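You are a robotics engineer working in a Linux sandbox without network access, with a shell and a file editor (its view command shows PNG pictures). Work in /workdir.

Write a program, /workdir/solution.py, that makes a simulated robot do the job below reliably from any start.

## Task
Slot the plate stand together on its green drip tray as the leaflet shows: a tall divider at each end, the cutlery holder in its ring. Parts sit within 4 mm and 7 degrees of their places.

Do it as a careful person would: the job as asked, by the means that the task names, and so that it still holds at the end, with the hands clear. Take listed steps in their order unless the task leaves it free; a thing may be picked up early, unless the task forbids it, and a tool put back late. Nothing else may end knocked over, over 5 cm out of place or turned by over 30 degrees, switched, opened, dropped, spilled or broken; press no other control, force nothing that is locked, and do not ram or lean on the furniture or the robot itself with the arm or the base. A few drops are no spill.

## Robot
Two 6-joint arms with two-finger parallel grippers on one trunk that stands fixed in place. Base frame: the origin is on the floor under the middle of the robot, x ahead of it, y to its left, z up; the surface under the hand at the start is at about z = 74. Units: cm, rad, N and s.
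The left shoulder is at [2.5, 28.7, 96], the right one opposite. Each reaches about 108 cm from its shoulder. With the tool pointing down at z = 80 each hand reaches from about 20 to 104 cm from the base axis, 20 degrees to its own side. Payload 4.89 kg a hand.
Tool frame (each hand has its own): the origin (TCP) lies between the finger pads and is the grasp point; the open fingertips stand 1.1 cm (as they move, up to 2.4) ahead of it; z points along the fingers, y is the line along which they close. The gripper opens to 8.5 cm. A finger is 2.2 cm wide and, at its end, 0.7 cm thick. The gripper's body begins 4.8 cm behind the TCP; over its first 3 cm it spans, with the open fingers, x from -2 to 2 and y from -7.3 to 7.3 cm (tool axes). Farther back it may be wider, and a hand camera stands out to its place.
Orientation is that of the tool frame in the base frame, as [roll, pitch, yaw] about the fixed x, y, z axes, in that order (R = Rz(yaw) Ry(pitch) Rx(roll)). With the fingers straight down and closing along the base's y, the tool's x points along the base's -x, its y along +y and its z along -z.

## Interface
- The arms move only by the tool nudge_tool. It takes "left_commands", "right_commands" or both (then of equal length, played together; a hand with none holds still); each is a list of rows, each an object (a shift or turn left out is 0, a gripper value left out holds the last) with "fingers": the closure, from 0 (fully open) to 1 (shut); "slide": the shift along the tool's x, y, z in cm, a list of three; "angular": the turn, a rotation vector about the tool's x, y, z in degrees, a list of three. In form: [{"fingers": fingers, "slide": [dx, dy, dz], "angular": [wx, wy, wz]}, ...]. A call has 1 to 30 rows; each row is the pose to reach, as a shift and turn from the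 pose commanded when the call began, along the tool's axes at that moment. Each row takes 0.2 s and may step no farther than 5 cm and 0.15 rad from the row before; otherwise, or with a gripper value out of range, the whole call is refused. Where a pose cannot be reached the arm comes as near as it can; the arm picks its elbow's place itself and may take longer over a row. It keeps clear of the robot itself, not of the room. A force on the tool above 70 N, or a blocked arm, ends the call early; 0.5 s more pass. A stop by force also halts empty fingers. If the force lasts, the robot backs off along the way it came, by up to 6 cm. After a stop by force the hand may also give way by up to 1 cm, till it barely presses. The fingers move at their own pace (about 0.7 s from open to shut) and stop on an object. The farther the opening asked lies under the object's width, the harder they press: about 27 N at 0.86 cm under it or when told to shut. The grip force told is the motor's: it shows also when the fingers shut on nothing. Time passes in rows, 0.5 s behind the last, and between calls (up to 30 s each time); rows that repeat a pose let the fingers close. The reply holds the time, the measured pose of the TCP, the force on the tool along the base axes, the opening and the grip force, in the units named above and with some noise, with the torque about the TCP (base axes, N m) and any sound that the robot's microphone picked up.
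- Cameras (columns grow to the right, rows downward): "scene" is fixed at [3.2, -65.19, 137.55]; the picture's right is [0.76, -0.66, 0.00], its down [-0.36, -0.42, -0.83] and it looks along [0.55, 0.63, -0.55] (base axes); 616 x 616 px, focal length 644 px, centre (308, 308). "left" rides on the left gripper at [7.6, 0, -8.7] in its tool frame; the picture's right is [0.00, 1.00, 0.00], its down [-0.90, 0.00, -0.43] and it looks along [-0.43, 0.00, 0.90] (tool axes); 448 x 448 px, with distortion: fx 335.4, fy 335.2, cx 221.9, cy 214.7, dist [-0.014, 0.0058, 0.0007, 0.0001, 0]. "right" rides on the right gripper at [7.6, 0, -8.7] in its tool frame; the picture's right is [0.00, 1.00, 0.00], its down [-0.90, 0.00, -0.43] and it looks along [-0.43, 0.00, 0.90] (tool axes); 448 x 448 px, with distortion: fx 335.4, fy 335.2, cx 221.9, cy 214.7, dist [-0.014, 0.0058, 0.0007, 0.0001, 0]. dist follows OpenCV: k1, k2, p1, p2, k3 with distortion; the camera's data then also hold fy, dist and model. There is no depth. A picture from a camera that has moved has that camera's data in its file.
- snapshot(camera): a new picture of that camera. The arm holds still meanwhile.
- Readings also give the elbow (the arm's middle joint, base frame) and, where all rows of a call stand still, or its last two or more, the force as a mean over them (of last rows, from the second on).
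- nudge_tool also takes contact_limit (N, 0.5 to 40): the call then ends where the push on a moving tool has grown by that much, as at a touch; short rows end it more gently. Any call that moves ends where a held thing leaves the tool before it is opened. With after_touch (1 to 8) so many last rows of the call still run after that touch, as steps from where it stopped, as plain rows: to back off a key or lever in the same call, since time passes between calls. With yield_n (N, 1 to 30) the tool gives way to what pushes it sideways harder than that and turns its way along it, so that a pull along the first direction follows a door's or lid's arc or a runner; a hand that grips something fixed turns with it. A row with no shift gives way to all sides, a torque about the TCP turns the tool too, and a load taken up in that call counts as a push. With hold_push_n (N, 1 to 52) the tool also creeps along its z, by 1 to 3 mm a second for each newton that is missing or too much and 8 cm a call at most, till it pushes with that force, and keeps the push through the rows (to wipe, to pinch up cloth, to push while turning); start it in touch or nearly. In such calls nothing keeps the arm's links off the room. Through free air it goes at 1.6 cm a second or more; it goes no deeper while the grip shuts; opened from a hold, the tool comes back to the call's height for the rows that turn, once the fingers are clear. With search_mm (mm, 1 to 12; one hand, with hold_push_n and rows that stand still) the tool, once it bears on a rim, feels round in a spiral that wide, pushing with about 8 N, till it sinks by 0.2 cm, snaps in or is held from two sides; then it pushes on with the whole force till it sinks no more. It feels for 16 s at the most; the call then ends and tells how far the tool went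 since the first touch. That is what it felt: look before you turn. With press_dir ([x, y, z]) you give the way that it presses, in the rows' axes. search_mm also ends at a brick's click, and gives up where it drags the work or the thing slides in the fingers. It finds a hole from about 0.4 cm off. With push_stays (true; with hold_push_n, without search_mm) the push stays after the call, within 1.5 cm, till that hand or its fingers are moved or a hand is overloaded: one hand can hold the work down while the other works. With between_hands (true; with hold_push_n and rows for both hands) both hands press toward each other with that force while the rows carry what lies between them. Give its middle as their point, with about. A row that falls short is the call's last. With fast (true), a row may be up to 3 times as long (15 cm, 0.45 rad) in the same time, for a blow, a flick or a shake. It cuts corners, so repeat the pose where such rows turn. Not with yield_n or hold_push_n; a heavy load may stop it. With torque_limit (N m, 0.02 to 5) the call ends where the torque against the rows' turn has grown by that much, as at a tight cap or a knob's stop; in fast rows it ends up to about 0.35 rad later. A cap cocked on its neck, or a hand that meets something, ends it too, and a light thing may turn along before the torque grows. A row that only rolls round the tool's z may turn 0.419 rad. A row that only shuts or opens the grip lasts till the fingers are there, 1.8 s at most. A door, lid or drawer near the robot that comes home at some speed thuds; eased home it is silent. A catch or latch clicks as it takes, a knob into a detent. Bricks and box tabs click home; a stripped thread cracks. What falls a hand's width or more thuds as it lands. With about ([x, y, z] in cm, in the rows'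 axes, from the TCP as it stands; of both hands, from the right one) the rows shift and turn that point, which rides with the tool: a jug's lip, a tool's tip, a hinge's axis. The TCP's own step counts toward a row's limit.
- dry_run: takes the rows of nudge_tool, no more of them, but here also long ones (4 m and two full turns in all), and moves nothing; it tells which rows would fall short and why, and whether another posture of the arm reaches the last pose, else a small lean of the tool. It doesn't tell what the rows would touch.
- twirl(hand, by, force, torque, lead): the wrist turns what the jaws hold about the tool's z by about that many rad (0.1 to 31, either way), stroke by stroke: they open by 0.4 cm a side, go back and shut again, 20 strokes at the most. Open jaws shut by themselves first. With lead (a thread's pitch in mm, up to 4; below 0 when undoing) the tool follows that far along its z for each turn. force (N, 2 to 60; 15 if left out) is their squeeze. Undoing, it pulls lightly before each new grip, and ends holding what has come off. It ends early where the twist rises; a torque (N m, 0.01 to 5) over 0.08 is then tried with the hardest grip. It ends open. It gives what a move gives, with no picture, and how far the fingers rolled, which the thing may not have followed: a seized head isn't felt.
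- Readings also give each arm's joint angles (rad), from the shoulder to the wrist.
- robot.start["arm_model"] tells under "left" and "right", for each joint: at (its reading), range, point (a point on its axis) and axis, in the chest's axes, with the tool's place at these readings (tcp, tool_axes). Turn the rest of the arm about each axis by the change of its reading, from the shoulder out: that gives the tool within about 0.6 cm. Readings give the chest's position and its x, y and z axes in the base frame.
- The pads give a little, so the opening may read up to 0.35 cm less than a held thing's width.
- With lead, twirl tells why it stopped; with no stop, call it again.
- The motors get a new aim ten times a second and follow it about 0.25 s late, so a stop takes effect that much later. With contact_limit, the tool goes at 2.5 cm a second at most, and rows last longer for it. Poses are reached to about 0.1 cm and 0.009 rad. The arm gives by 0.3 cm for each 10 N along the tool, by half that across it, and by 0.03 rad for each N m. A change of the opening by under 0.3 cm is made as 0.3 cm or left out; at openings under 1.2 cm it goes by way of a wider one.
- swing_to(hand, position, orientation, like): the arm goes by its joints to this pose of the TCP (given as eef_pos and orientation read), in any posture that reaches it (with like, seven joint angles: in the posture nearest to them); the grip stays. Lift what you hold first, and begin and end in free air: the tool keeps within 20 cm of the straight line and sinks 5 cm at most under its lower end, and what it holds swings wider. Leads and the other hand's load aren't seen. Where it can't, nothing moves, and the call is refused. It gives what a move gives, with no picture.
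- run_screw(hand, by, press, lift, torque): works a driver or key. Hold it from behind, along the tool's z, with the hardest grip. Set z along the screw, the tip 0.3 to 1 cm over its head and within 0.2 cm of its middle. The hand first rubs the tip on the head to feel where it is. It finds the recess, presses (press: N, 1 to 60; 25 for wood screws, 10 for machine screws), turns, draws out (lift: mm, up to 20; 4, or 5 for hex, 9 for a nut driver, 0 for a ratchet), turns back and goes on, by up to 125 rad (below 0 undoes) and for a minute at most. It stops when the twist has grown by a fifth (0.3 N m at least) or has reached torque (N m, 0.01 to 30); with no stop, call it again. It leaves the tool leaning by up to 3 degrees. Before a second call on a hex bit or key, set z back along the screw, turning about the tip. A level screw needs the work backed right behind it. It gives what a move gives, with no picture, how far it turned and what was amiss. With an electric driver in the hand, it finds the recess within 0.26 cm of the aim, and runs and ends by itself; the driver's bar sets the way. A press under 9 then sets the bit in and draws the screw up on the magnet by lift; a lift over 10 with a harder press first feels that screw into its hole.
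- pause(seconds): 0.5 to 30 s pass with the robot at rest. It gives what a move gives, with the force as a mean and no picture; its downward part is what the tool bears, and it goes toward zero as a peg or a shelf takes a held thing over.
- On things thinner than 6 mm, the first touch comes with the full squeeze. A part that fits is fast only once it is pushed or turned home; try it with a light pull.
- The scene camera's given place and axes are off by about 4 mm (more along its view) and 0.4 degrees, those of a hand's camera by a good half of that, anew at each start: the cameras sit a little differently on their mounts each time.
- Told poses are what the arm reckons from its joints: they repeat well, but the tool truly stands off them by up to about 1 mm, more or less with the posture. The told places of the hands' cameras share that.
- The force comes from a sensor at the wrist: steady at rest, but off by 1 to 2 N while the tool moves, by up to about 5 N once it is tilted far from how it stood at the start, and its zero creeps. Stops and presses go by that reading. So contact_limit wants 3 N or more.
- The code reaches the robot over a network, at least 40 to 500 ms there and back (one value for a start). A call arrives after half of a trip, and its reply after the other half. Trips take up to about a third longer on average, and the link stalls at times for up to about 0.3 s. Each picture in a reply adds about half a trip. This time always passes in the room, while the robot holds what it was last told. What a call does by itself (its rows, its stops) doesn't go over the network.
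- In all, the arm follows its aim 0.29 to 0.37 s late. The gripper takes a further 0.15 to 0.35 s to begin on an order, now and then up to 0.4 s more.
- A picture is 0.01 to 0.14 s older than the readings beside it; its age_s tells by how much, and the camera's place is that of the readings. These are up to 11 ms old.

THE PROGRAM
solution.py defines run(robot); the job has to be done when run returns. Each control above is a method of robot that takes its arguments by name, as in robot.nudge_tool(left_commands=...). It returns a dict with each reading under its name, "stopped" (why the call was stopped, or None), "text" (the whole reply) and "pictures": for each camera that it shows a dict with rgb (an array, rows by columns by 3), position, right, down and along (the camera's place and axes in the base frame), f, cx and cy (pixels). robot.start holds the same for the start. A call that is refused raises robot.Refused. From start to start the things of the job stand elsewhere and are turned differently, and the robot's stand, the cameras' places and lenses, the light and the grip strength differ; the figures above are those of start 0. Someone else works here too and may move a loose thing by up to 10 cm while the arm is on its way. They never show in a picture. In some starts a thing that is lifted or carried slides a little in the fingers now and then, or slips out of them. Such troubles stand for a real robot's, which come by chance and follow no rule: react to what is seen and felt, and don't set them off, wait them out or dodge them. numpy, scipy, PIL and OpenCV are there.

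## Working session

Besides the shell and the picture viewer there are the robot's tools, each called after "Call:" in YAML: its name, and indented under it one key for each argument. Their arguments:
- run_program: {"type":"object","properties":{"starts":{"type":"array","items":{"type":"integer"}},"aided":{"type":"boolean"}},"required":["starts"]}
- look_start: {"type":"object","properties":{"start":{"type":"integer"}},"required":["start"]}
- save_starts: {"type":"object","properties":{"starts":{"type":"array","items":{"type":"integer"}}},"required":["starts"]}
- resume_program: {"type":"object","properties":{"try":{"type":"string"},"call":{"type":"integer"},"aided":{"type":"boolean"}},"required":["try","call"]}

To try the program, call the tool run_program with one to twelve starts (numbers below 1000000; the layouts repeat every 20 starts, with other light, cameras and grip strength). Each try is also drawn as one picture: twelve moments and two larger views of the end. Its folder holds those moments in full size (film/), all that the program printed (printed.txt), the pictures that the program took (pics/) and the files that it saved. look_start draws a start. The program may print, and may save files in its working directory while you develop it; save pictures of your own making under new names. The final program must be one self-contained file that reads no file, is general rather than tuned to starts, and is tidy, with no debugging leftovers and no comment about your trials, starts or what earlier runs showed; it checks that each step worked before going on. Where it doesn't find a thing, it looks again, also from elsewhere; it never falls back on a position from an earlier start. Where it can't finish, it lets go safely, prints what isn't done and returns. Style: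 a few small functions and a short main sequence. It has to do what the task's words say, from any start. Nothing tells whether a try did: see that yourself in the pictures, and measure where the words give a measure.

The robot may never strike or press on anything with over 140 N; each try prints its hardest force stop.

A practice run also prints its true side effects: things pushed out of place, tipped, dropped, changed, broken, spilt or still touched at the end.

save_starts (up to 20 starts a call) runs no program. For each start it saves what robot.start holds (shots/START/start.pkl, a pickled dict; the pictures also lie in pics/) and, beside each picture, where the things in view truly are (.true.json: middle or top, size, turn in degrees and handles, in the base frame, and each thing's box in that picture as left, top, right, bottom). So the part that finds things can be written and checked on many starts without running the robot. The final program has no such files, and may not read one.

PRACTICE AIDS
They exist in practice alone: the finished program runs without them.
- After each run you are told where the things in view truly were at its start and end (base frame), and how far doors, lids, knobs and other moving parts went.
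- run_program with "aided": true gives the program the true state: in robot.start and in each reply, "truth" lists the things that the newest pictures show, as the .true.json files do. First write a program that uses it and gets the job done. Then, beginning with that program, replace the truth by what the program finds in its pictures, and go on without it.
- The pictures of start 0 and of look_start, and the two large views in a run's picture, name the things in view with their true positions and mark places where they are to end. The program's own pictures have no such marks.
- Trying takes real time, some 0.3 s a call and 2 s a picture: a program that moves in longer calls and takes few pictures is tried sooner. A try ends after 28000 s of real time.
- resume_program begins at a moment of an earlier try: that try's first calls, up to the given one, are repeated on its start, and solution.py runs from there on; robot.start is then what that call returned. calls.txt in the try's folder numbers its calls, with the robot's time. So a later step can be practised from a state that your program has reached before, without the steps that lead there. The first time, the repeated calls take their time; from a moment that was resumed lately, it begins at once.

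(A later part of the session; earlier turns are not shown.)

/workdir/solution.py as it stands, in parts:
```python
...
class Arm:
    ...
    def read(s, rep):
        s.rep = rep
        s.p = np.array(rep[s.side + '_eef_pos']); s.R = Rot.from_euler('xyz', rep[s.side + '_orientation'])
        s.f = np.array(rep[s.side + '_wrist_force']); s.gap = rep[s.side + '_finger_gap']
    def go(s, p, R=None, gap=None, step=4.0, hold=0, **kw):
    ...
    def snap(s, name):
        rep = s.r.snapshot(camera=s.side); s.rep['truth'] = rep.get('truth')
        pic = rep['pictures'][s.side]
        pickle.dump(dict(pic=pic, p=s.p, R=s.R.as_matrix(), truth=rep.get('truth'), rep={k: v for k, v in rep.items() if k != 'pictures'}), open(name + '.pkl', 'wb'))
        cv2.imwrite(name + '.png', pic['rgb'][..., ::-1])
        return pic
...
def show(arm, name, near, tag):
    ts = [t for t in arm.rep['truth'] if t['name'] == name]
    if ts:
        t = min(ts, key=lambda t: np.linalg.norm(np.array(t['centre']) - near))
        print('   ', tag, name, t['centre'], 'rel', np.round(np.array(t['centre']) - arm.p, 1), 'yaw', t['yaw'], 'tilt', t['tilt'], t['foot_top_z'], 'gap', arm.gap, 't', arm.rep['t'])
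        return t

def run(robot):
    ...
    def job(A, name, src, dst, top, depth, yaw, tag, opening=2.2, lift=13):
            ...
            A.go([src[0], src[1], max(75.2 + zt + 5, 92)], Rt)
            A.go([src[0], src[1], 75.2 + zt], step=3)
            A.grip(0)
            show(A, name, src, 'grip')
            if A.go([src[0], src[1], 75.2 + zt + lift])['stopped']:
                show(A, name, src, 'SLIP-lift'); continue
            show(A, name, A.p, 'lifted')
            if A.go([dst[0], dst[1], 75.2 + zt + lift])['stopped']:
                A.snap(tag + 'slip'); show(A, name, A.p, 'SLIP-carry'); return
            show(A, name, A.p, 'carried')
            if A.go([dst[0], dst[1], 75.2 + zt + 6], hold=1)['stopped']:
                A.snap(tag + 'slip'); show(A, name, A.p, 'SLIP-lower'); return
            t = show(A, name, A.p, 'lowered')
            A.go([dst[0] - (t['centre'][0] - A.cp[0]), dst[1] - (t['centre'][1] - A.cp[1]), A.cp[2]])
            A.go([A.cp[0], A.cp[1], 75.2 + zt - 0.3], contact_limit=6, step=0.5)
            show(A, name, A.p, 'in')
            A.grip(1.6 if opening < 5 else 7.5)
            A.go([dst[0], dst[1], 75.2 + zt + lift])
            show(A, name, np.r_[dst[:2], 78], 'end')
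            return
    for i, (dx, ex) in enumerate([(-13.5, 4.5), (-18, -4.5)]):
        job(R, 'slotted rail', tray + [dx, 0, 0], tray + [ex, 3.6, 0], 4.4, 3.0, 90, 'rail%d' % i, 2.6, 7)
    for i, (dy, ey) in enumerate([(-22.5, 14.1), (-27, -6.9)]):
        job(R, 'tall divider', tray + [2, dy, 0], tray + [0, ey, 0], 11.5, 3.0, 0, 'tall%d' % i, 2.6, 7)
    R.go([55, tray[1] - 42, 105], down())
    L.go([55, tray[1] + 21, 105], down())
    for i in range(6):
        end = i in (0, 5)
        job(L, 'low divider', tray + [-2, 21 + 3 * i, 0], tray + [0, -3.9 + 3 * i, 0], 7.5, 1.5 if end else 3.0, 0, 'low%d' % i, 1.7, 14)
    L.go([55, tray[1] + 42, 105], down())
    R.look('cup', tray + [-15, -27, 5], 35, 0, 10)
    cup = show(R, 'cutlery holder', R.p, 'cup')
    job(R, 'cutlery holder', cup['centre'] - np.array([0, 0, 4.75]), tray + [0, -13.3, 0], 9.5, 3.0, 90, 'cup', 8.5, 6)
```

```bash
cd /workdir; cat > dev/stats.py <<'EOF'
import sys,re,numpy as np
for d in sys.argv[1:]:
    print('#####',d)
    base=None;cur=None
    for l in open(d+'/printed.txt'):
        l=l.rstrip()
        if l.startswith('=='): cur=l
        m=re.search(r'^\s+(\S+) .*rel \[(.*?)\] yaw (\S+) tilt (\S+)',l)
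        if m:
            rel=np.array([float(x) for x in m[2].split()])
            if m[1]=='grip': base=rel; t0=m[4]
            elif m[1] in('lifted','carried','lowered','in'):
                if np.abs(rel-base).max()>0.21 or abs(int(m[4])-int(t0))>1: print(cur,'SLIDE',np.round(rel-base,1),l); base=rel; t0=m[4]
            elif m[1].startswith('SLIP'): print(cur,l)
        if 'MOVED' in l or 'left the tool' in l or 'above' in l: print(cur,l)
EOF
python3 dev/stats.py runs/007_start*; head -40 runs/007_start2/printed.txt | cut -c1-250
```

```text
##### runs/007_start0
== tall0 SLIDE [ 0.   0.  -0.8]     carried tall divider [63.6, 7.2, 87.1] rel [-0.1  0.  -6. ] yaw -90.0 tilt 0 [81.3, 92.8] gap 0.81 t 57.2
##### runs/007_start1
== low0 left go [73.8 -0.9 97.6] at [72.79 11.44 97.67] f [ 0.2  0.2 -0.2] gap 0.0 24.8 stopped in row 4 (left hand): the held thing left the tool; the comman t 95.5 ['heard: thud']
== low0     SLIP-carry low divider [72.1, 19.2, 80.6] rel [ -0.7   7.8 -17.1] yaw -90.0 tilt 6 [76.8, 84.3] gap 0.0 t 95.5
== low4 SLIDE [ 0.   0.  -0.3]     in low divider [73.8, 11.1, 80.1] rel [ 0.   0.  -3.5] yaw -90.0 tilt 0 [76.4, 83.9] gap 0.81 t 171.8
##### runs/007_start2
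== low1    MOVED
== low1 SLIDE [ -0.5   6.5 -10.7]     lifted low divider [76.6, 13.2, 79.0] rel [ -0.1   3.  -17.2] yaw -90.0 tilt 2 [75.2, 82.7] gap 0.0 t 107.4
== low1 SLIDE [-1.4  4.2  1.5]     carried low divider [76.7, -5.0, 80.4] rel [ -1.5   7.2 -15.7] yaw 173.0 tilt 90 [80.0, 80.8] gap 0.0 t 110.0
== low1 SLIDE [-0.1 -0.1  8. ]     lowered low divider [76.7, -5.0, 80.4] rel [-1.6  7.1 -7.7] yaw 173.0 tilt 90 [80.0, 80.8] gap 0.0 t 111.5
== low1 SLIDE [-0.6  3.1  4.9]     in low divider [76.6, -5.0, 80.5] rel [-2.2 10.2 -2.8] yaw 26.0 tilt 90 [80.0, 81.0] gap 0.0 t 116.0
== low2    MOVED
== low2 SLIDE [  0.    0.9 -12.8]     lifted low divider [76.5, 16.3, 79.0] rel [ -0.1   3.  -16.8] yaw -90.0 tilt 2 [75.2, 82.8] gap 0.0 t 131.7
== low2 SLIDE [-1.7  5.6  1.6]     carried low divider [76.7, -2.9, 80.4] rel [ -1.8   8.6 -15.2] yaw -99.0 tilt 90 [80.0, 80.8] gap 0.0 t 134.2
== low2 SLIDE [ 0.  -0.1  7.9]     lowered low divider [76.7, -2.9, 80.4] rel [-1.8  8.5 -7.3] yaw -99.0 tilt 90 [80.0, 80.8] gap 0.0 t 135.7
== low2 SLIDE [-0.4  2.7  2.9]     in low divider [76.9, -3.1, 80.4] rel [-2.2 11.2 -4.4] yaw 180.0 tilt 90 [80.0, 80.8] gap 0.0 t 139.3
== low3    MOVED
== low3 SLIDE [  0.2   0.3 -13.6]     lifted low divider [76.5, 16.3, 79.0] rel [ -0.   -0.  -16.9] yaw -90.0 tilt 2 [75.2, 82.7] gap 0.0 t 155.7
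== low3 SLIDE [-1.5  7.7  1.3]     carried low divider [77.0, -3.0, 80.4] rel [ -1.5   7.7 -15.6] yaw 172.0 tilt 90 [80.0, 80.8] gap 0.0 t 158.3
== low3 SLIDE [0. 0. 8.]     lowered low divider [77.0, -3.0, 80.4] rel [-1.5  7.7 -7.6] yaw 172.0 tilt 90 [80.0, 80.8] gap 0.0 t 159.8
== low3 SLIDE [-0.5  2.7  4.2]     in low divider [77.1, -3.2, 80.4] rel [-2.  10.4 -3.4] yaw 131.0 tilt 90 [80.0, 80.8] gap 0.0 t 164.1
== low4    MOVED
== low4 SLIDE [  0.   -0.1 -12.6]     lifted low divider [76.3, 16.7, 79.0] rel [ -0.2   0.8 -14.2] yaw -90.0 tilt 2 [75.2, 82.7] gap 0.0 t 181.2
== low4 SLIDE [-1.3  5.7  1.6]     carried low divider [77.2, -2.9, 80.4] rel [ -1.5   6.5 -12.6] yaw 145.0 tilt 90 [80.0, 80.8] gap 0.0 t 183.5
== low4 SLIDE [ 0.  -0.1  7.9]     lowered low divider [77.2, -2.9, 80.4] rel [-1.5  6.4 -4.7] yaw 145.0 tilt 90 [80.0, 80.8] gap 0.0 t 184.9
== low4 SLIDE [-0.9  3.3  1.2]     in low divider [77.2, -3.0, 80.4] rel [-2.4  9.7 -3.5] yaw 145.0 tilt 90 [80.0, 80.8] gap 0.0 t 187.9
== low5    MOVED
##### runs/007_start3
== cup right go [ 68.8 -20.3  90.1] at [ 65.01 -23.75  90.06] f [ 0.3 -0.6  0.2] gap 0.68 1.7 stopped in row 6 (right hand): the held thing left the tool; the comma t 214.7 []
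== cup     SLIP-carry cutlery holder [58.5, -29.4, 79.9] rel [ -6.5  -5.6 -10.2] yaw 145.0 tilt 0 [75.2, 84.7] gap 0.68 t 214.7
##### runs/007_start4
##### runs/007_start5
##### runs/007_start6
##### runs/007_start7
== tall1 SLIDE [-0.1  0.  -0.4]     in tall divider [68.8, -23.9, 82.1] rel [ 0.   0.  -5.5] yaw -90.0 tilt 0 [76.4, 87.9] gap 0.79 t 80.7
== low5 left go [66.8 19.  97.6] at [66.73 18.99 95.18] f [-0.6 -0.4  1. ] gap 0.0 16.5 stopped in row 4 (left hand): the held thing left the tool; the comman t 203.9 []
== low5     SLIP-lift low divider [66.9, 19.0, 78.9] rel [  0.2   0.  -16.3] yaw -91.0 tilt 0 [75.2, 82.7] gap 0.0 t 203.9
== rail0
    pre slotted rail [65.3, -17.0, 77.4] rel [ -0.   -0.  -14.5] yaw -90.0 tilt 0 [75.2, 79.6] gap 2.59 t 4.8
    grip slotted rail [65.3, -17.0, 77.4] rel [-0.   0.  -1.6] yaw -90.0 tilt 0 [75.2, 79.6] gap 0.99 t 9.2
    lifted slotted rail [65.3, -17.0, 84.4] rel [-0.  -0.  -1.6] yaw -90.0 tilt 0 [82.2, 86.6] gap 0.99 t 10.4
    carried slotted rail [83.3, -13.3, 84.4] rel [ 0.   0.1 -1.6] yaw -90.0 tilt 0 [82.2, 86.6] gap 0.99 t 12.3
    lowered slotted rail [83.2, -13.4, 83.4] rel [-0.   0.  -1.6] yaw -90.0 tilt 0 [81.2, 85.6] gap 0.99 t 13.5
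right go [ 83.4 -13.4  78.7] at [ 83.36 -13.44  79.36] f [ 0.1 -0.4  0.6] gap 0.99 19.8 stopped in row 13 (right hand): the force on the tool changed by as mu t 18.0 []
    in slotted rail [83.3, -13.4, 77.8] rel [-0.1  0.  -1.6] yaw -90.0 tilt 0 [75.6, 80.0] gap 0.99 t 18.0
    end slotted rail [83.3, -13.4, 77.8] rel [-0.  -0.  -8.2] yaw -90.0 tilt 0 [75.6, 80.0] gap 1.63 t 20.7
== rail1
    pre slotted rail [60.8, -17.0, 77.4] rel [ -0.    0.1 -14.6] yaw -90.0 tilt 0 [75.2, 79.6] gap 2.62 t 22.8
    grip slotted rail [60.8, -17.0, 77.4] rel [-0.   0.  -1.6] yaw -90.0 tilt 0 [75.2, 79.6] gap 0.99 t 27.1
    lifted slotted rail [60.8, -17.0, 84.4] rel [-0.   0.  -1.6] yaw -90.0 tilt 0 [82.2, 86.6] gap 0.99 t 28.4
    carried slotted rail [74.3, -13.3, 84.4] rel [-0.   0.1 -1.6] yaw -90.0 tilt 0 [82.2, 86.6] gap 0.99 t 30.0
    lowered slotted rail [74.3, -13.3, 83.4] rel [ 0.   0.1 -1.6] yaw -90.0 tilt 0 [81.2, 85.6] gap 0.99 t 31.2
right go [ 74.3 -13.5  78.7] at [ 74.3  -13.48  79.4 ] f [0.5 0.9 0.1] gap 0.99 19.8 stopped in row 13 (right hand): the force on the tool changed by as mu t 35.8 []
    in slotted rail [74.3, -13.4, 77.8] rel [ 0.   0.1 -1.6] yaw -90.0 tilt 0 [75.6, 80.0] gap 0.99 t 35.8
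    end slotted rail [74.3, -13.4, 77.8] rel [ 0.   0.  -8.2] yaw -90.0 tilt 0 [75.6, 80.0] gap 1.63 t 38.4
== tall0
    pre tall divider [80.8, -39.5, 80.9] rel [ -0.1   0.  -11.1] yaw -90.0 tilt 0 [75.2, 86.7] gap 2.62 t 41.9
    grip tall divider [80.8, -39.4, 80.9] rel [-0.   0.1 -5.1] yaw -90.0 tilt 0 [75.2, 86.7] gap 0.8 t 45.8
    lifted tall divider [80.8, -39.4, 87.9] rel [-0.   0.1 -5.1] yaw -90.0 tilt 0 [82.2, 93.7] gap 0.8 t 47.0
    carried tall divider [78.7, -2.8, 87.9] rel [-0.1  0.1 -5.2] yaw -90.0 tilt 0 [82.2, 93.7] gap 0.8 t 49.9
    lowered tall divider [78.8, -2.8, 87.0] rel [-0.1  0.1 -5.1] yaw -90.0 tilt 0 [81.3, 92.8] gap 0.8 t 51.1
right go [78.8 -3.  85.8] at [78.85 -3.02 87.24] f [-0.6  0.5  1.1] gap 0.8 19.9 stopped in row 12 (right hand): the force on the tool changed by as mu t 55.4 []
    in tall divider [78.7, -2.9, 82.1] rel [-0.1  0.1 -5.1] yaw -90.0 tilt 0 [76.4, 87.9] gap 0.8 t 55.4
    end tall divider [78.7, -2.9, 82.1] rel [ -0.1  -0.  -11. ] yaw -90.0 tilt 0 [76.4, 87.9] gap 1.63 t 58.0
== tall1
    pre tall divider [80.8, -44.0, 80.9] rel [  0.1   0.  -11.2] yaw -90.0 tilt 0 [75.2, 86.7] gap 2.62 t 61.1
    grip tall divider [80.8, -43.9, 80.9] rel [ 0.1  0.1 -5.3] yaw -90.0 tilt 0 [75.2, 86.7] gap 0.8 t 65.0
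    lifted tall divider [80.8, -43.9, 87.9] rel [ 0.1  0.1 -5.2] yaw -90.0 tilt 0 [82.2, 93.7] gap 0.8 t 66.3
    carried tall divider [78.8, -23.8, 88.0] rel [ 0.   0.  -5.2] yaw -90.0 tilt 0 [82.2, 93.7] gap 0.8 t 68.3
    lowered tall divider [78.8, -23.8, 86.9] rel [ 0.   0.1 -5.2] yaw -90.0 tilt 0 [81.1, 92.6] gap 0.8 t 69.6
right go [ 78.8 -24.   85.8] at [ 78.78 -24.02  87.35] f [0.3 0.5 1. ] gap 0.8 19.6 stopped in row 12 (right hand): the force on the tool changed by as mu t 73.7 []
    in tall divider [78.8, -23.9, 82.1] rel [ 0.   0.1 -5.2] yaw -90.0 tilt 0 [76.4, 87.9] gap 0.8 t 73.7
    end tall divider [78.8, -23.9, 82.1] rel [  0.1  -0.  -11. ] yaw -90.0 tilt 0 [76.4, 87.9] gap 1.63 t 77.1
== low0
    pre low divider [76.8, 4.0, 78.9] rel [ -0.1   0.1 -13.1] yaw -90.0 tilt 0 [75.2, 82.7] gap 1.66 t 84.8
    grip low divider [76.8, 4.0, 78.9] rel [-0.   0.  -4.7] yaw -90.0 tilt 1 [75.2, 82.7] gap 0.8 t 88.8
    lifted low divider [76.8, 4.0, 92.9] rel [-0.   0.  -4.7] yaw -90.0 tilt 1 [89.1, 96.7] gap 0.8 t 90.4
```

View /workdir/runs/007_start1/film.png

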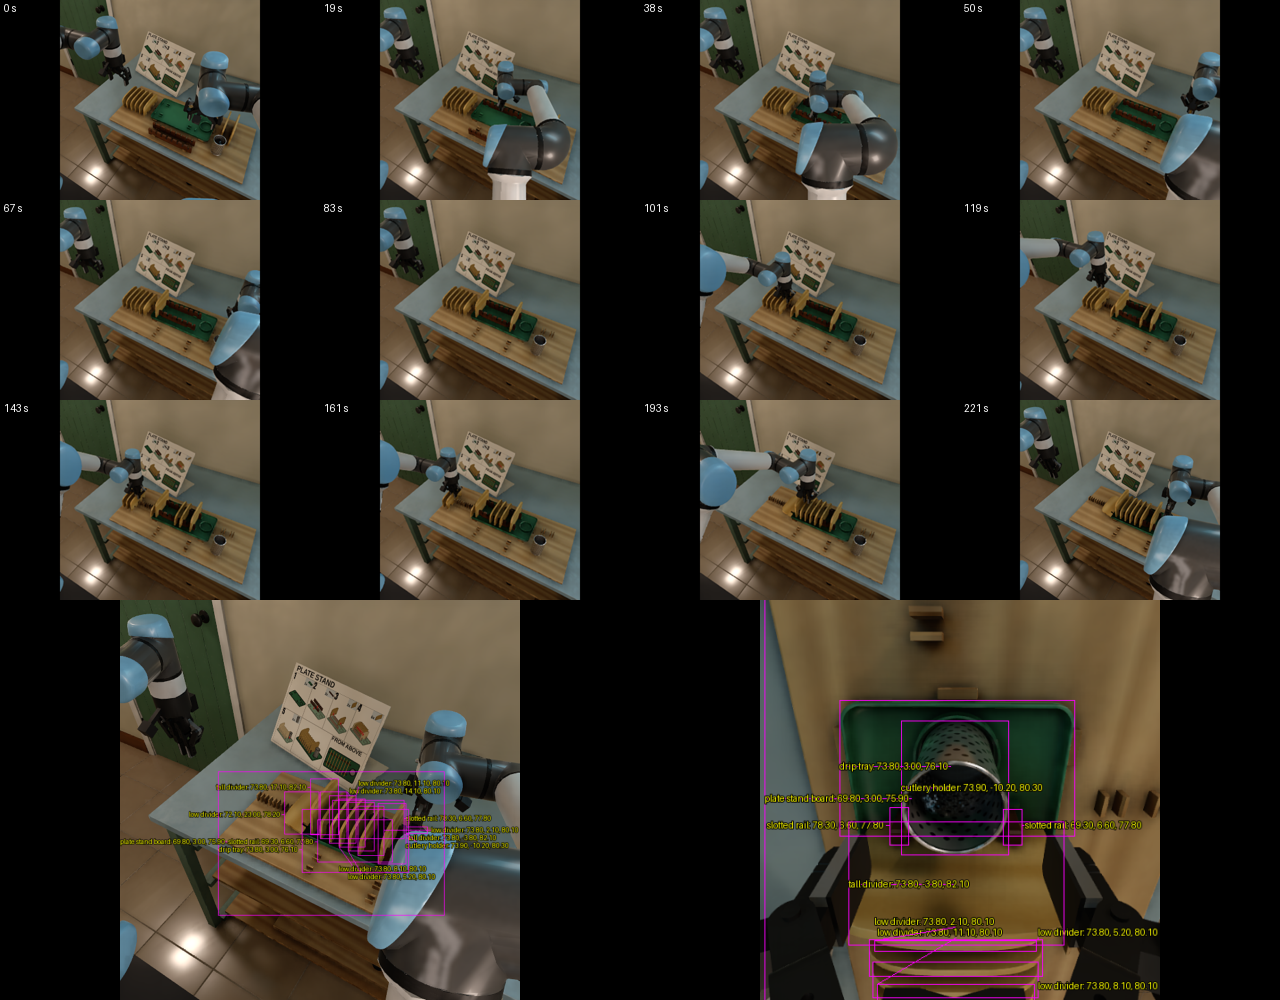

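```bash
cd /workdir; sed -n 38,62p runs/007_start2/printed.txt | cut -c1-250; sed -n 38,50p runs/007_start1/printed.txt | cut -c1-250
```

```text
    pre low divider [76.8, 4.0, 78.9] rel [ -0.1   0.1 -13.1] yaw -90.0 tilt 0 [75.2, 82.7] gap 1.66 t 84.8
    grip low divider [76.8, 4.0, 78.9] rel [-0.   0.  -4.7] yaw -90.0 tilt 1 [75.2, 82.7] gap 0.8 t 88.8
    lifted low divider [76.8, 4.0, 92.9] rel [-0.   0.  -4.7] yaw -90.0 tilt 1 [89.1, 96.7] gap 0.8 t 90.4
    carried low divider [77.8, -10.2, 92.9] rel [-0.  -0.  -4.6] yaw -90.0 tilt 1 [89.1, 96.7] gap 0.8 t 92.3
    lowered low divider [77.8, -10.2, 84.9] rel [-0.  -0.  -4.6] yaw -90.0 tilt 0 [81.1, 88.6] gap 0.8 t 93.8
left go [ 79.8 -31.6  83.3] at [ 78.06 -13.6   88.44] f [ 1.  -0.6  0.9] gap 0.8 20.2 stopped in row 5 (left hand): the force on the tool changed by as much t 96.7 []
    in low divider [78.0, -13.6, 83.7] rel [-0.1  0.  -4.7] yaw -90.0 tilt 0 [80.0, 87.5] gap 0.8 t 96.7
    end low divider [78.0, -13.7, 83.7] rel [ 0.   0.4 -5.4] yaw -90.0 tilt 1 [80.0, 87.5] gap 1.63 t 99.3
== low1
    pre low divider [76.7, 10.4, 78.9] rel [ 0.5 -2.2 -6.8] yaw -90.0 tilt 5 [75.2, 82.7] gap 3.81 t 102.5
   MOVED
left go [76.7 10.4 82.1] at [76.17 16.78 85.38] f [-1.   0.4  1. ] gap 1.63 0.0 stopped in row 1 (left hand): the force on the tool passed its limit a t 104.3 ['stops so far: 1, the hardest at 82 N']
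    grip low divider [76.6, 13.2, 79.0] rel [ 0.4 -3.5 -6.5] yaw -90.0 tilt 2 [75.2, 82.7] gap 0.0 t 105.8
    lifted low divider [76.6, 13.2, 79.0] rel [ -0.1   3.  -17.2] yaw -90.0 tilt 2 [75.2, 82.7] gap 0.0 t 107.4
    carried low divider [76.7, -5.0, 80.4] rel [ -1.5   7.2 -15.7] yaw 173.0 tilt 90 [80.0, 80.8] gap 0.0 t 110.0
    lowered low divider [76.7, -5.0, 80.4] rel [-1.6  7.1 -7.7] yaw 173.0 tilt 90 [80.0, 80.8] gap 0.0 t 111.5
left go [ 80.9 -30.8  81.8] at [ 78.75 -15.19  83.3 ] f [-0.2  1.4  0.4] gap 0.0 16.4 stopped in row 12 (left hand): the force on the tool changed by as muc t 116.0 ['stops so far: 1, the hardest at 82 N']
    in low divider [76.6, -5.0, 80.5] rel [-2.2 10.2 -2.8] yaw 26.0 tilt 90 [80.0, 81.0] gap 0.0 t 116.0
    end low divider [76.6, -5.2, 80.5] rel [-2.  10.7 -6.1] yaw 29.0 tilt 90 [80.0, 81.1] gap 1.6 t 118.7
== low2
    pre low divider [76.6, 13.3, 79.0] rel [-0.1  2.  -4.5] yaw -90.0 tilt 4 [75.2, 82.7] gap 2.37 t 121.8
   MOVED
left go [76.6 13.3 82.1] at [76.56 14.59 82.78] f [-3.5 -5.2  6. ] gap 1.98 0.0 stopped in row 3 (left hand): the force on the tool passed its limit a t 124.2 ['stops so far: 2, the hardest at 90 N']
    grip low divider [76.5, 16.4, 79.0] rel [-0.1  2.1 -4. ] yaw -90.0 tilt 4 [75.2, 82.8] gap 0.96 t 130.0
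    lifted low divider [76.5, 16.3, 79.0] rel [ -0.1   3.  -16.8] yaw -90.0 tilt 2 [75.2, 82.8] gap 0.0 t 131.7
    pre low divider [71.8, 24.0, 78.9] rel [ -0.    0.  -13.1] yaw -90.0 tilt 0 [75.2, 82.7] gap 1.77 t 87.7
    grip low divider [71.8, 24.0, 78.9] rel [-0.  -0.  -4.7] yaw -90.0 tilt 0 [75.2, 82.7] gap 0.81 t 92.0
    lifted low divider [71.8, 24.0, 93.0] rel [-0.  -0.  -4.7] yaw -90.0 tilt 0 [89.2, 96.7] gap 0.81 t 93.7
left go [73.8 -0.9 97.6] at [72.79 11.44 97.67] f [ 0.2  0.2 -0.2] gap 0.0 24.8 stopped in row 4 (left hand): the held thing left the tool; the comman t 95.5 ['heard: thud']
    SLIP-carry low divider [72.1, 19.2, 80.6] rel [ -0.7   7.8 -17.1] yaw -90.0 tilt 6 [76.8, 84.3] gap 0.0 t 95.5
== low1
    pre low divider [71.8, 27.0, 78.9] rel [  0.   -0.  -13.1] yaw -90.0 tilt 0 [75.2, 82.7] gap 1.69 t 97.8
    grip low divider [71.8, 27.0, 78.9] rel [ 0.   0.  -3.2] yaw -90.0 tilt 0 [75.2, 82.7] gap 0.81 t 102.1
    lifted low divider [71.8, 27.0, 92.9] rel [ 0.  -0.  -3.2] yaw -90.0 tilt 0 [89.2, 96.7] gap 0.81 t 103.8
    carried low divider [73.8, 2.1, 92.9] rel [ 0.  -0.  -3.2] yaw -90.0 tilt 0 [89.2, 96.7] gap 0.81 t 106.2
    lowered low divider [73.8, 2.1, 85.0] rel [-0.   0.  -3.1] yaw -90.0 tilt 0 [81.2, 88.7] gap 0.81 t 107.7
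left go [73.8  2.1 81.8] at [73.83  2.11 83.3 ] f [-0.1  0.1  1.3] gap 0.81 30.7 stopped in row 13 (left hand): the force on the tool changed by as muc t 112.2 []
    in low divider [73.8, 2.1, 80.1] rel [-0.  -0.  -3.2] yaw -90.0 tilt 0 [76.4, 83.9] gap 0.81 t 112.2
```

View /workdir/runs/007_start2/film.png

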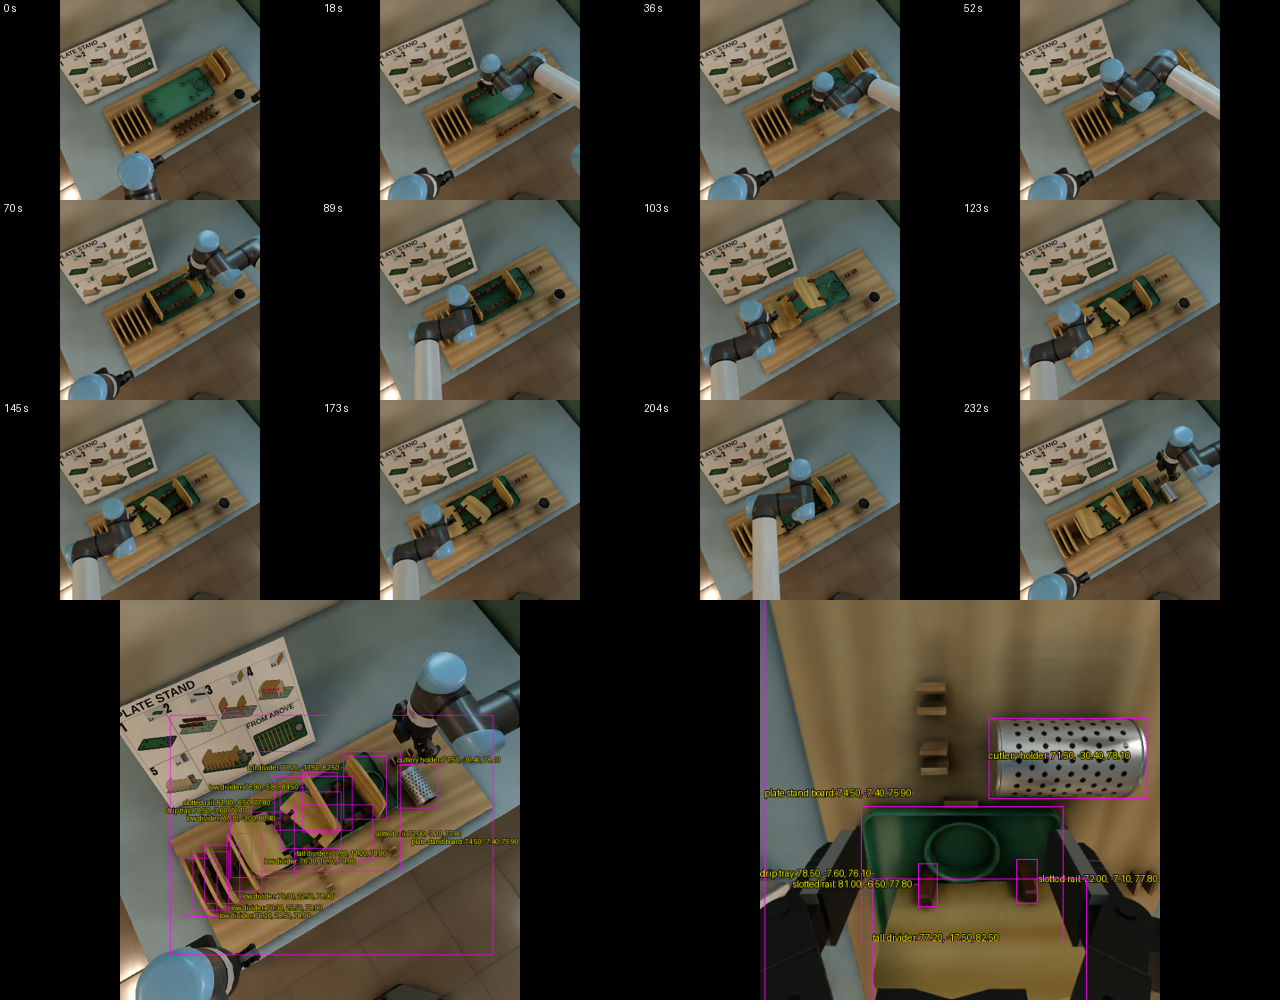

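```bash
cd /workdir; cat > dev/rect.py <<'EOF'
import pickle, numpy as np, cv2
def proj(pic, P):
    d=P-pic['position']; z=d@pic['along']; x=d@pic['right']/z; y=d@pic['down']/z
    k1,k2,p1,p2,k3=pic.get('dist',np.zeros(5)); r=x*x+y*y; s=1+k1*r+k2*r*r
    return np.stack([pic['cx']+pic['f']*(x*s+2*p1*x*y+p2*(r+2*x*x)), pic['cy']+pic.get('fy',pic['f'])*(y*s+p1*(r+2*y*y)+2*p2*x*y)],-1)
def rect(f, o, a, b, ra, rb, s=60, gain=1.5):
    pic=pickle.load(open(f,'rb'))['pic']
    A,B=np.meshgrid(np.arange(ra[0],ra[1],1/s),np.arange(rb[1],rb[0],-1/s))
    uv=proj(pic,np.array(o)+A[...,None]*np.array(a)+B[...,None]*np.array(b)).astype(np.float32)
    im=cv2.remap(pic['rgb'][...,::-1],uv[...,0],uv[...,1],cv2.INTER_CUBIC)
    im=np.clip(im*gain,0,255).astype(np.uint8)
    for i in range(int(np.ceil(ra[0])),int(ra[1])+1):
        for j in range(int(np.ceil(rb[0])),int(rb[1])+1):
            cv2.circle(im,(int((i-ra[0])*s),int((rb[1]-j)*s)),2 if i and j else 3,(255,0,0) if i%5 and j%5 else (0,0,255),-1)
    return im
if __name__=='__main__':
    d='runs/003_start0/'
    a=rect(d+'low1.pkl',[61.8,29.4,75.2],[1,0,0],[0,0,1],(-9,9),(-1,13),50)
    b=rect(d+'tall1.pkl',[65.8,-34.4,75.2],[1,0,0],[0,0,1],(-9,9),(-1,13),50)
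    c=rect(d+'rail1.pkl',[45.3,-7,75.2],[0,1,0],[0,0,1],(-15,15),(-1,6),60,2.5)
    cv2.imwrite('m0.png',np.vstack([np.hstack([a,b]),c]))
EOF
python3 dev/rect.py
```

```text
(no output)
```

View /workdir/m0.png

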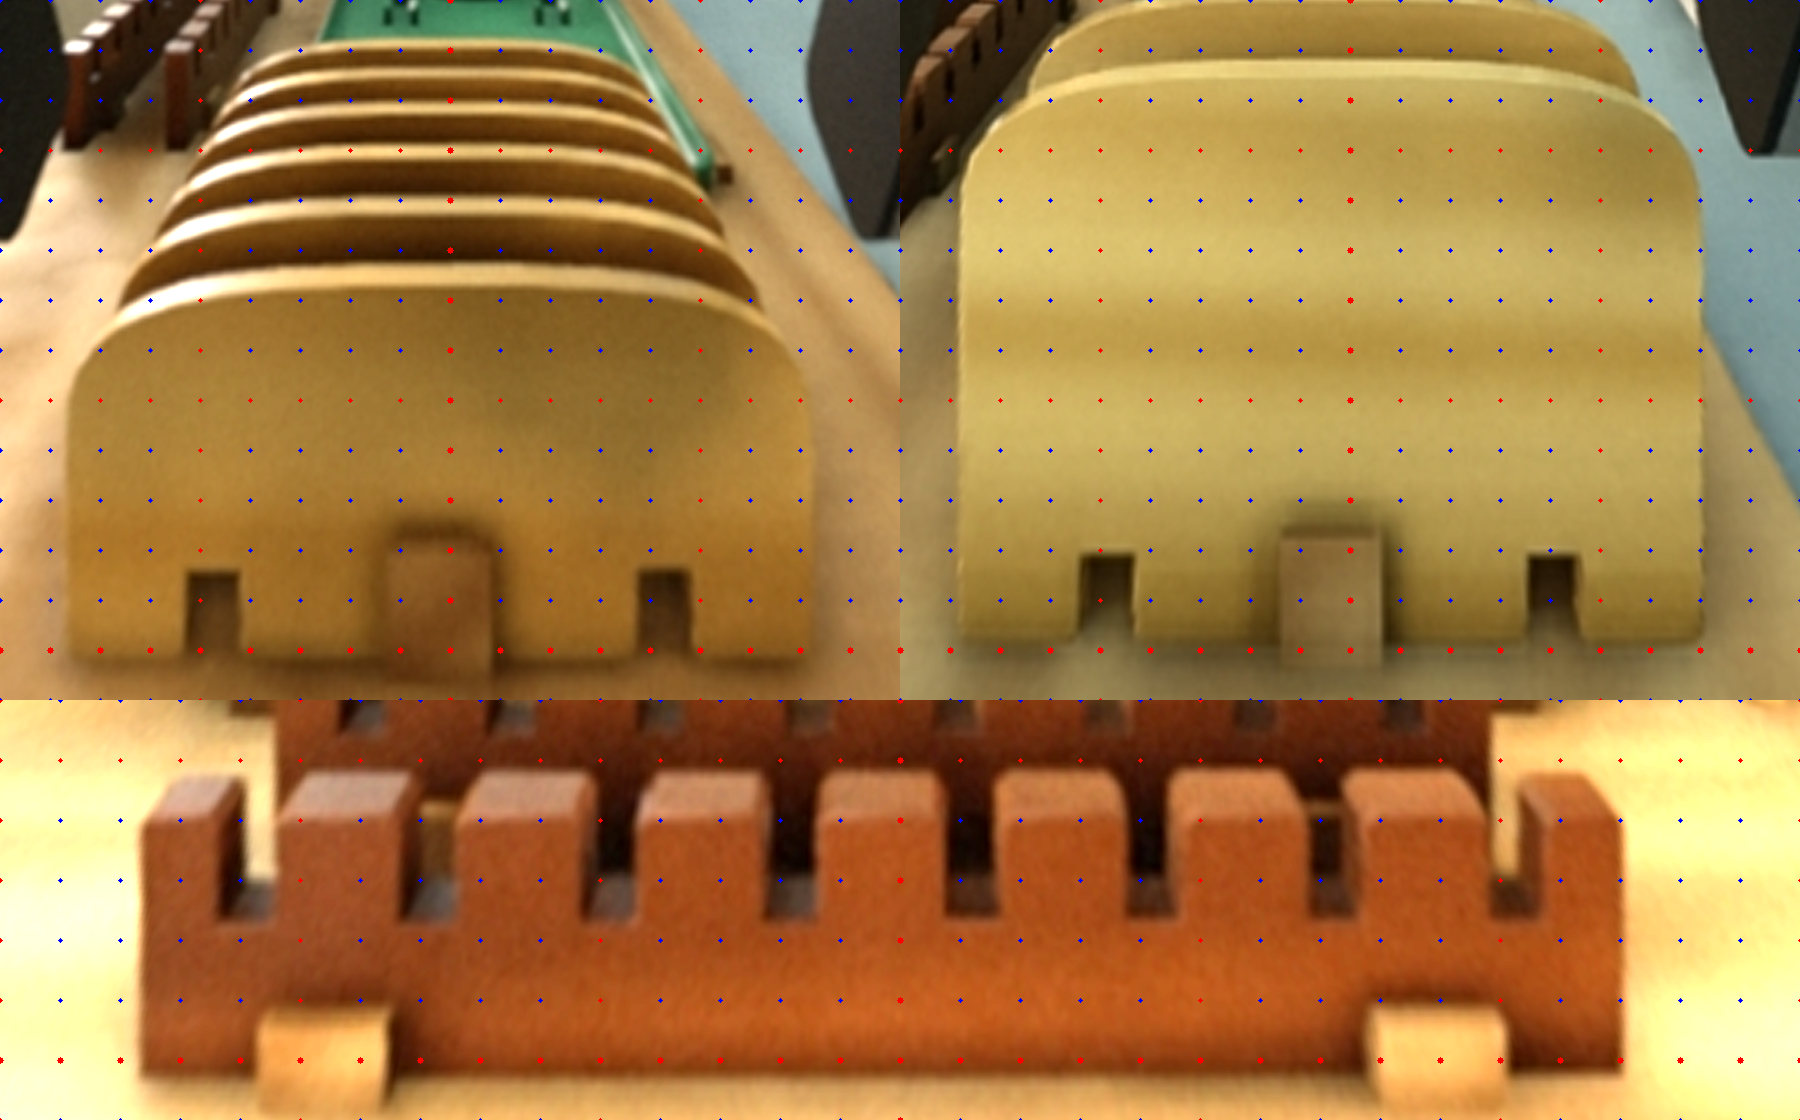

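```bash
cd /workdir; python3 - <<'EOF'
s=open('solution.py').read()
s=s.replace("4.4, 3.0, 90, 'rail%d' % i, 2.6, 7)","4.4, 3.7, 90, 'rail%d' % i, 2.6, 6)")
s=s.replace("11.5, 3.0, 0, 'tall%d' % i, 2.6, 7)","11.5, 4.6, 0, 'tall%d' % i, 1.8, 7)")
s=s.replace("1.5 if end else 3.0","3.0 if end else 3.7")
s=s.replace("9.5, 3.0, 90, 'cup'","9.5, 4.5, 90, 'cup'")
s=s.replace("zt - 0.3], contact_limit","zt + (4.2 if tag in ('low0', 'low5') else 0)], contact_limit")
s=s.replace("show(A, name, A.p, 'SLIP-carry'); return","A.go(A.cp, hold=5); A.snap(tag + 'slip2'); show(A, name, A.p, 'SLIP-carry'); return")
open('solution.py','w').write(s)
EOF
cp solution.py dev/aided2.py
```

```text
(no output)
```

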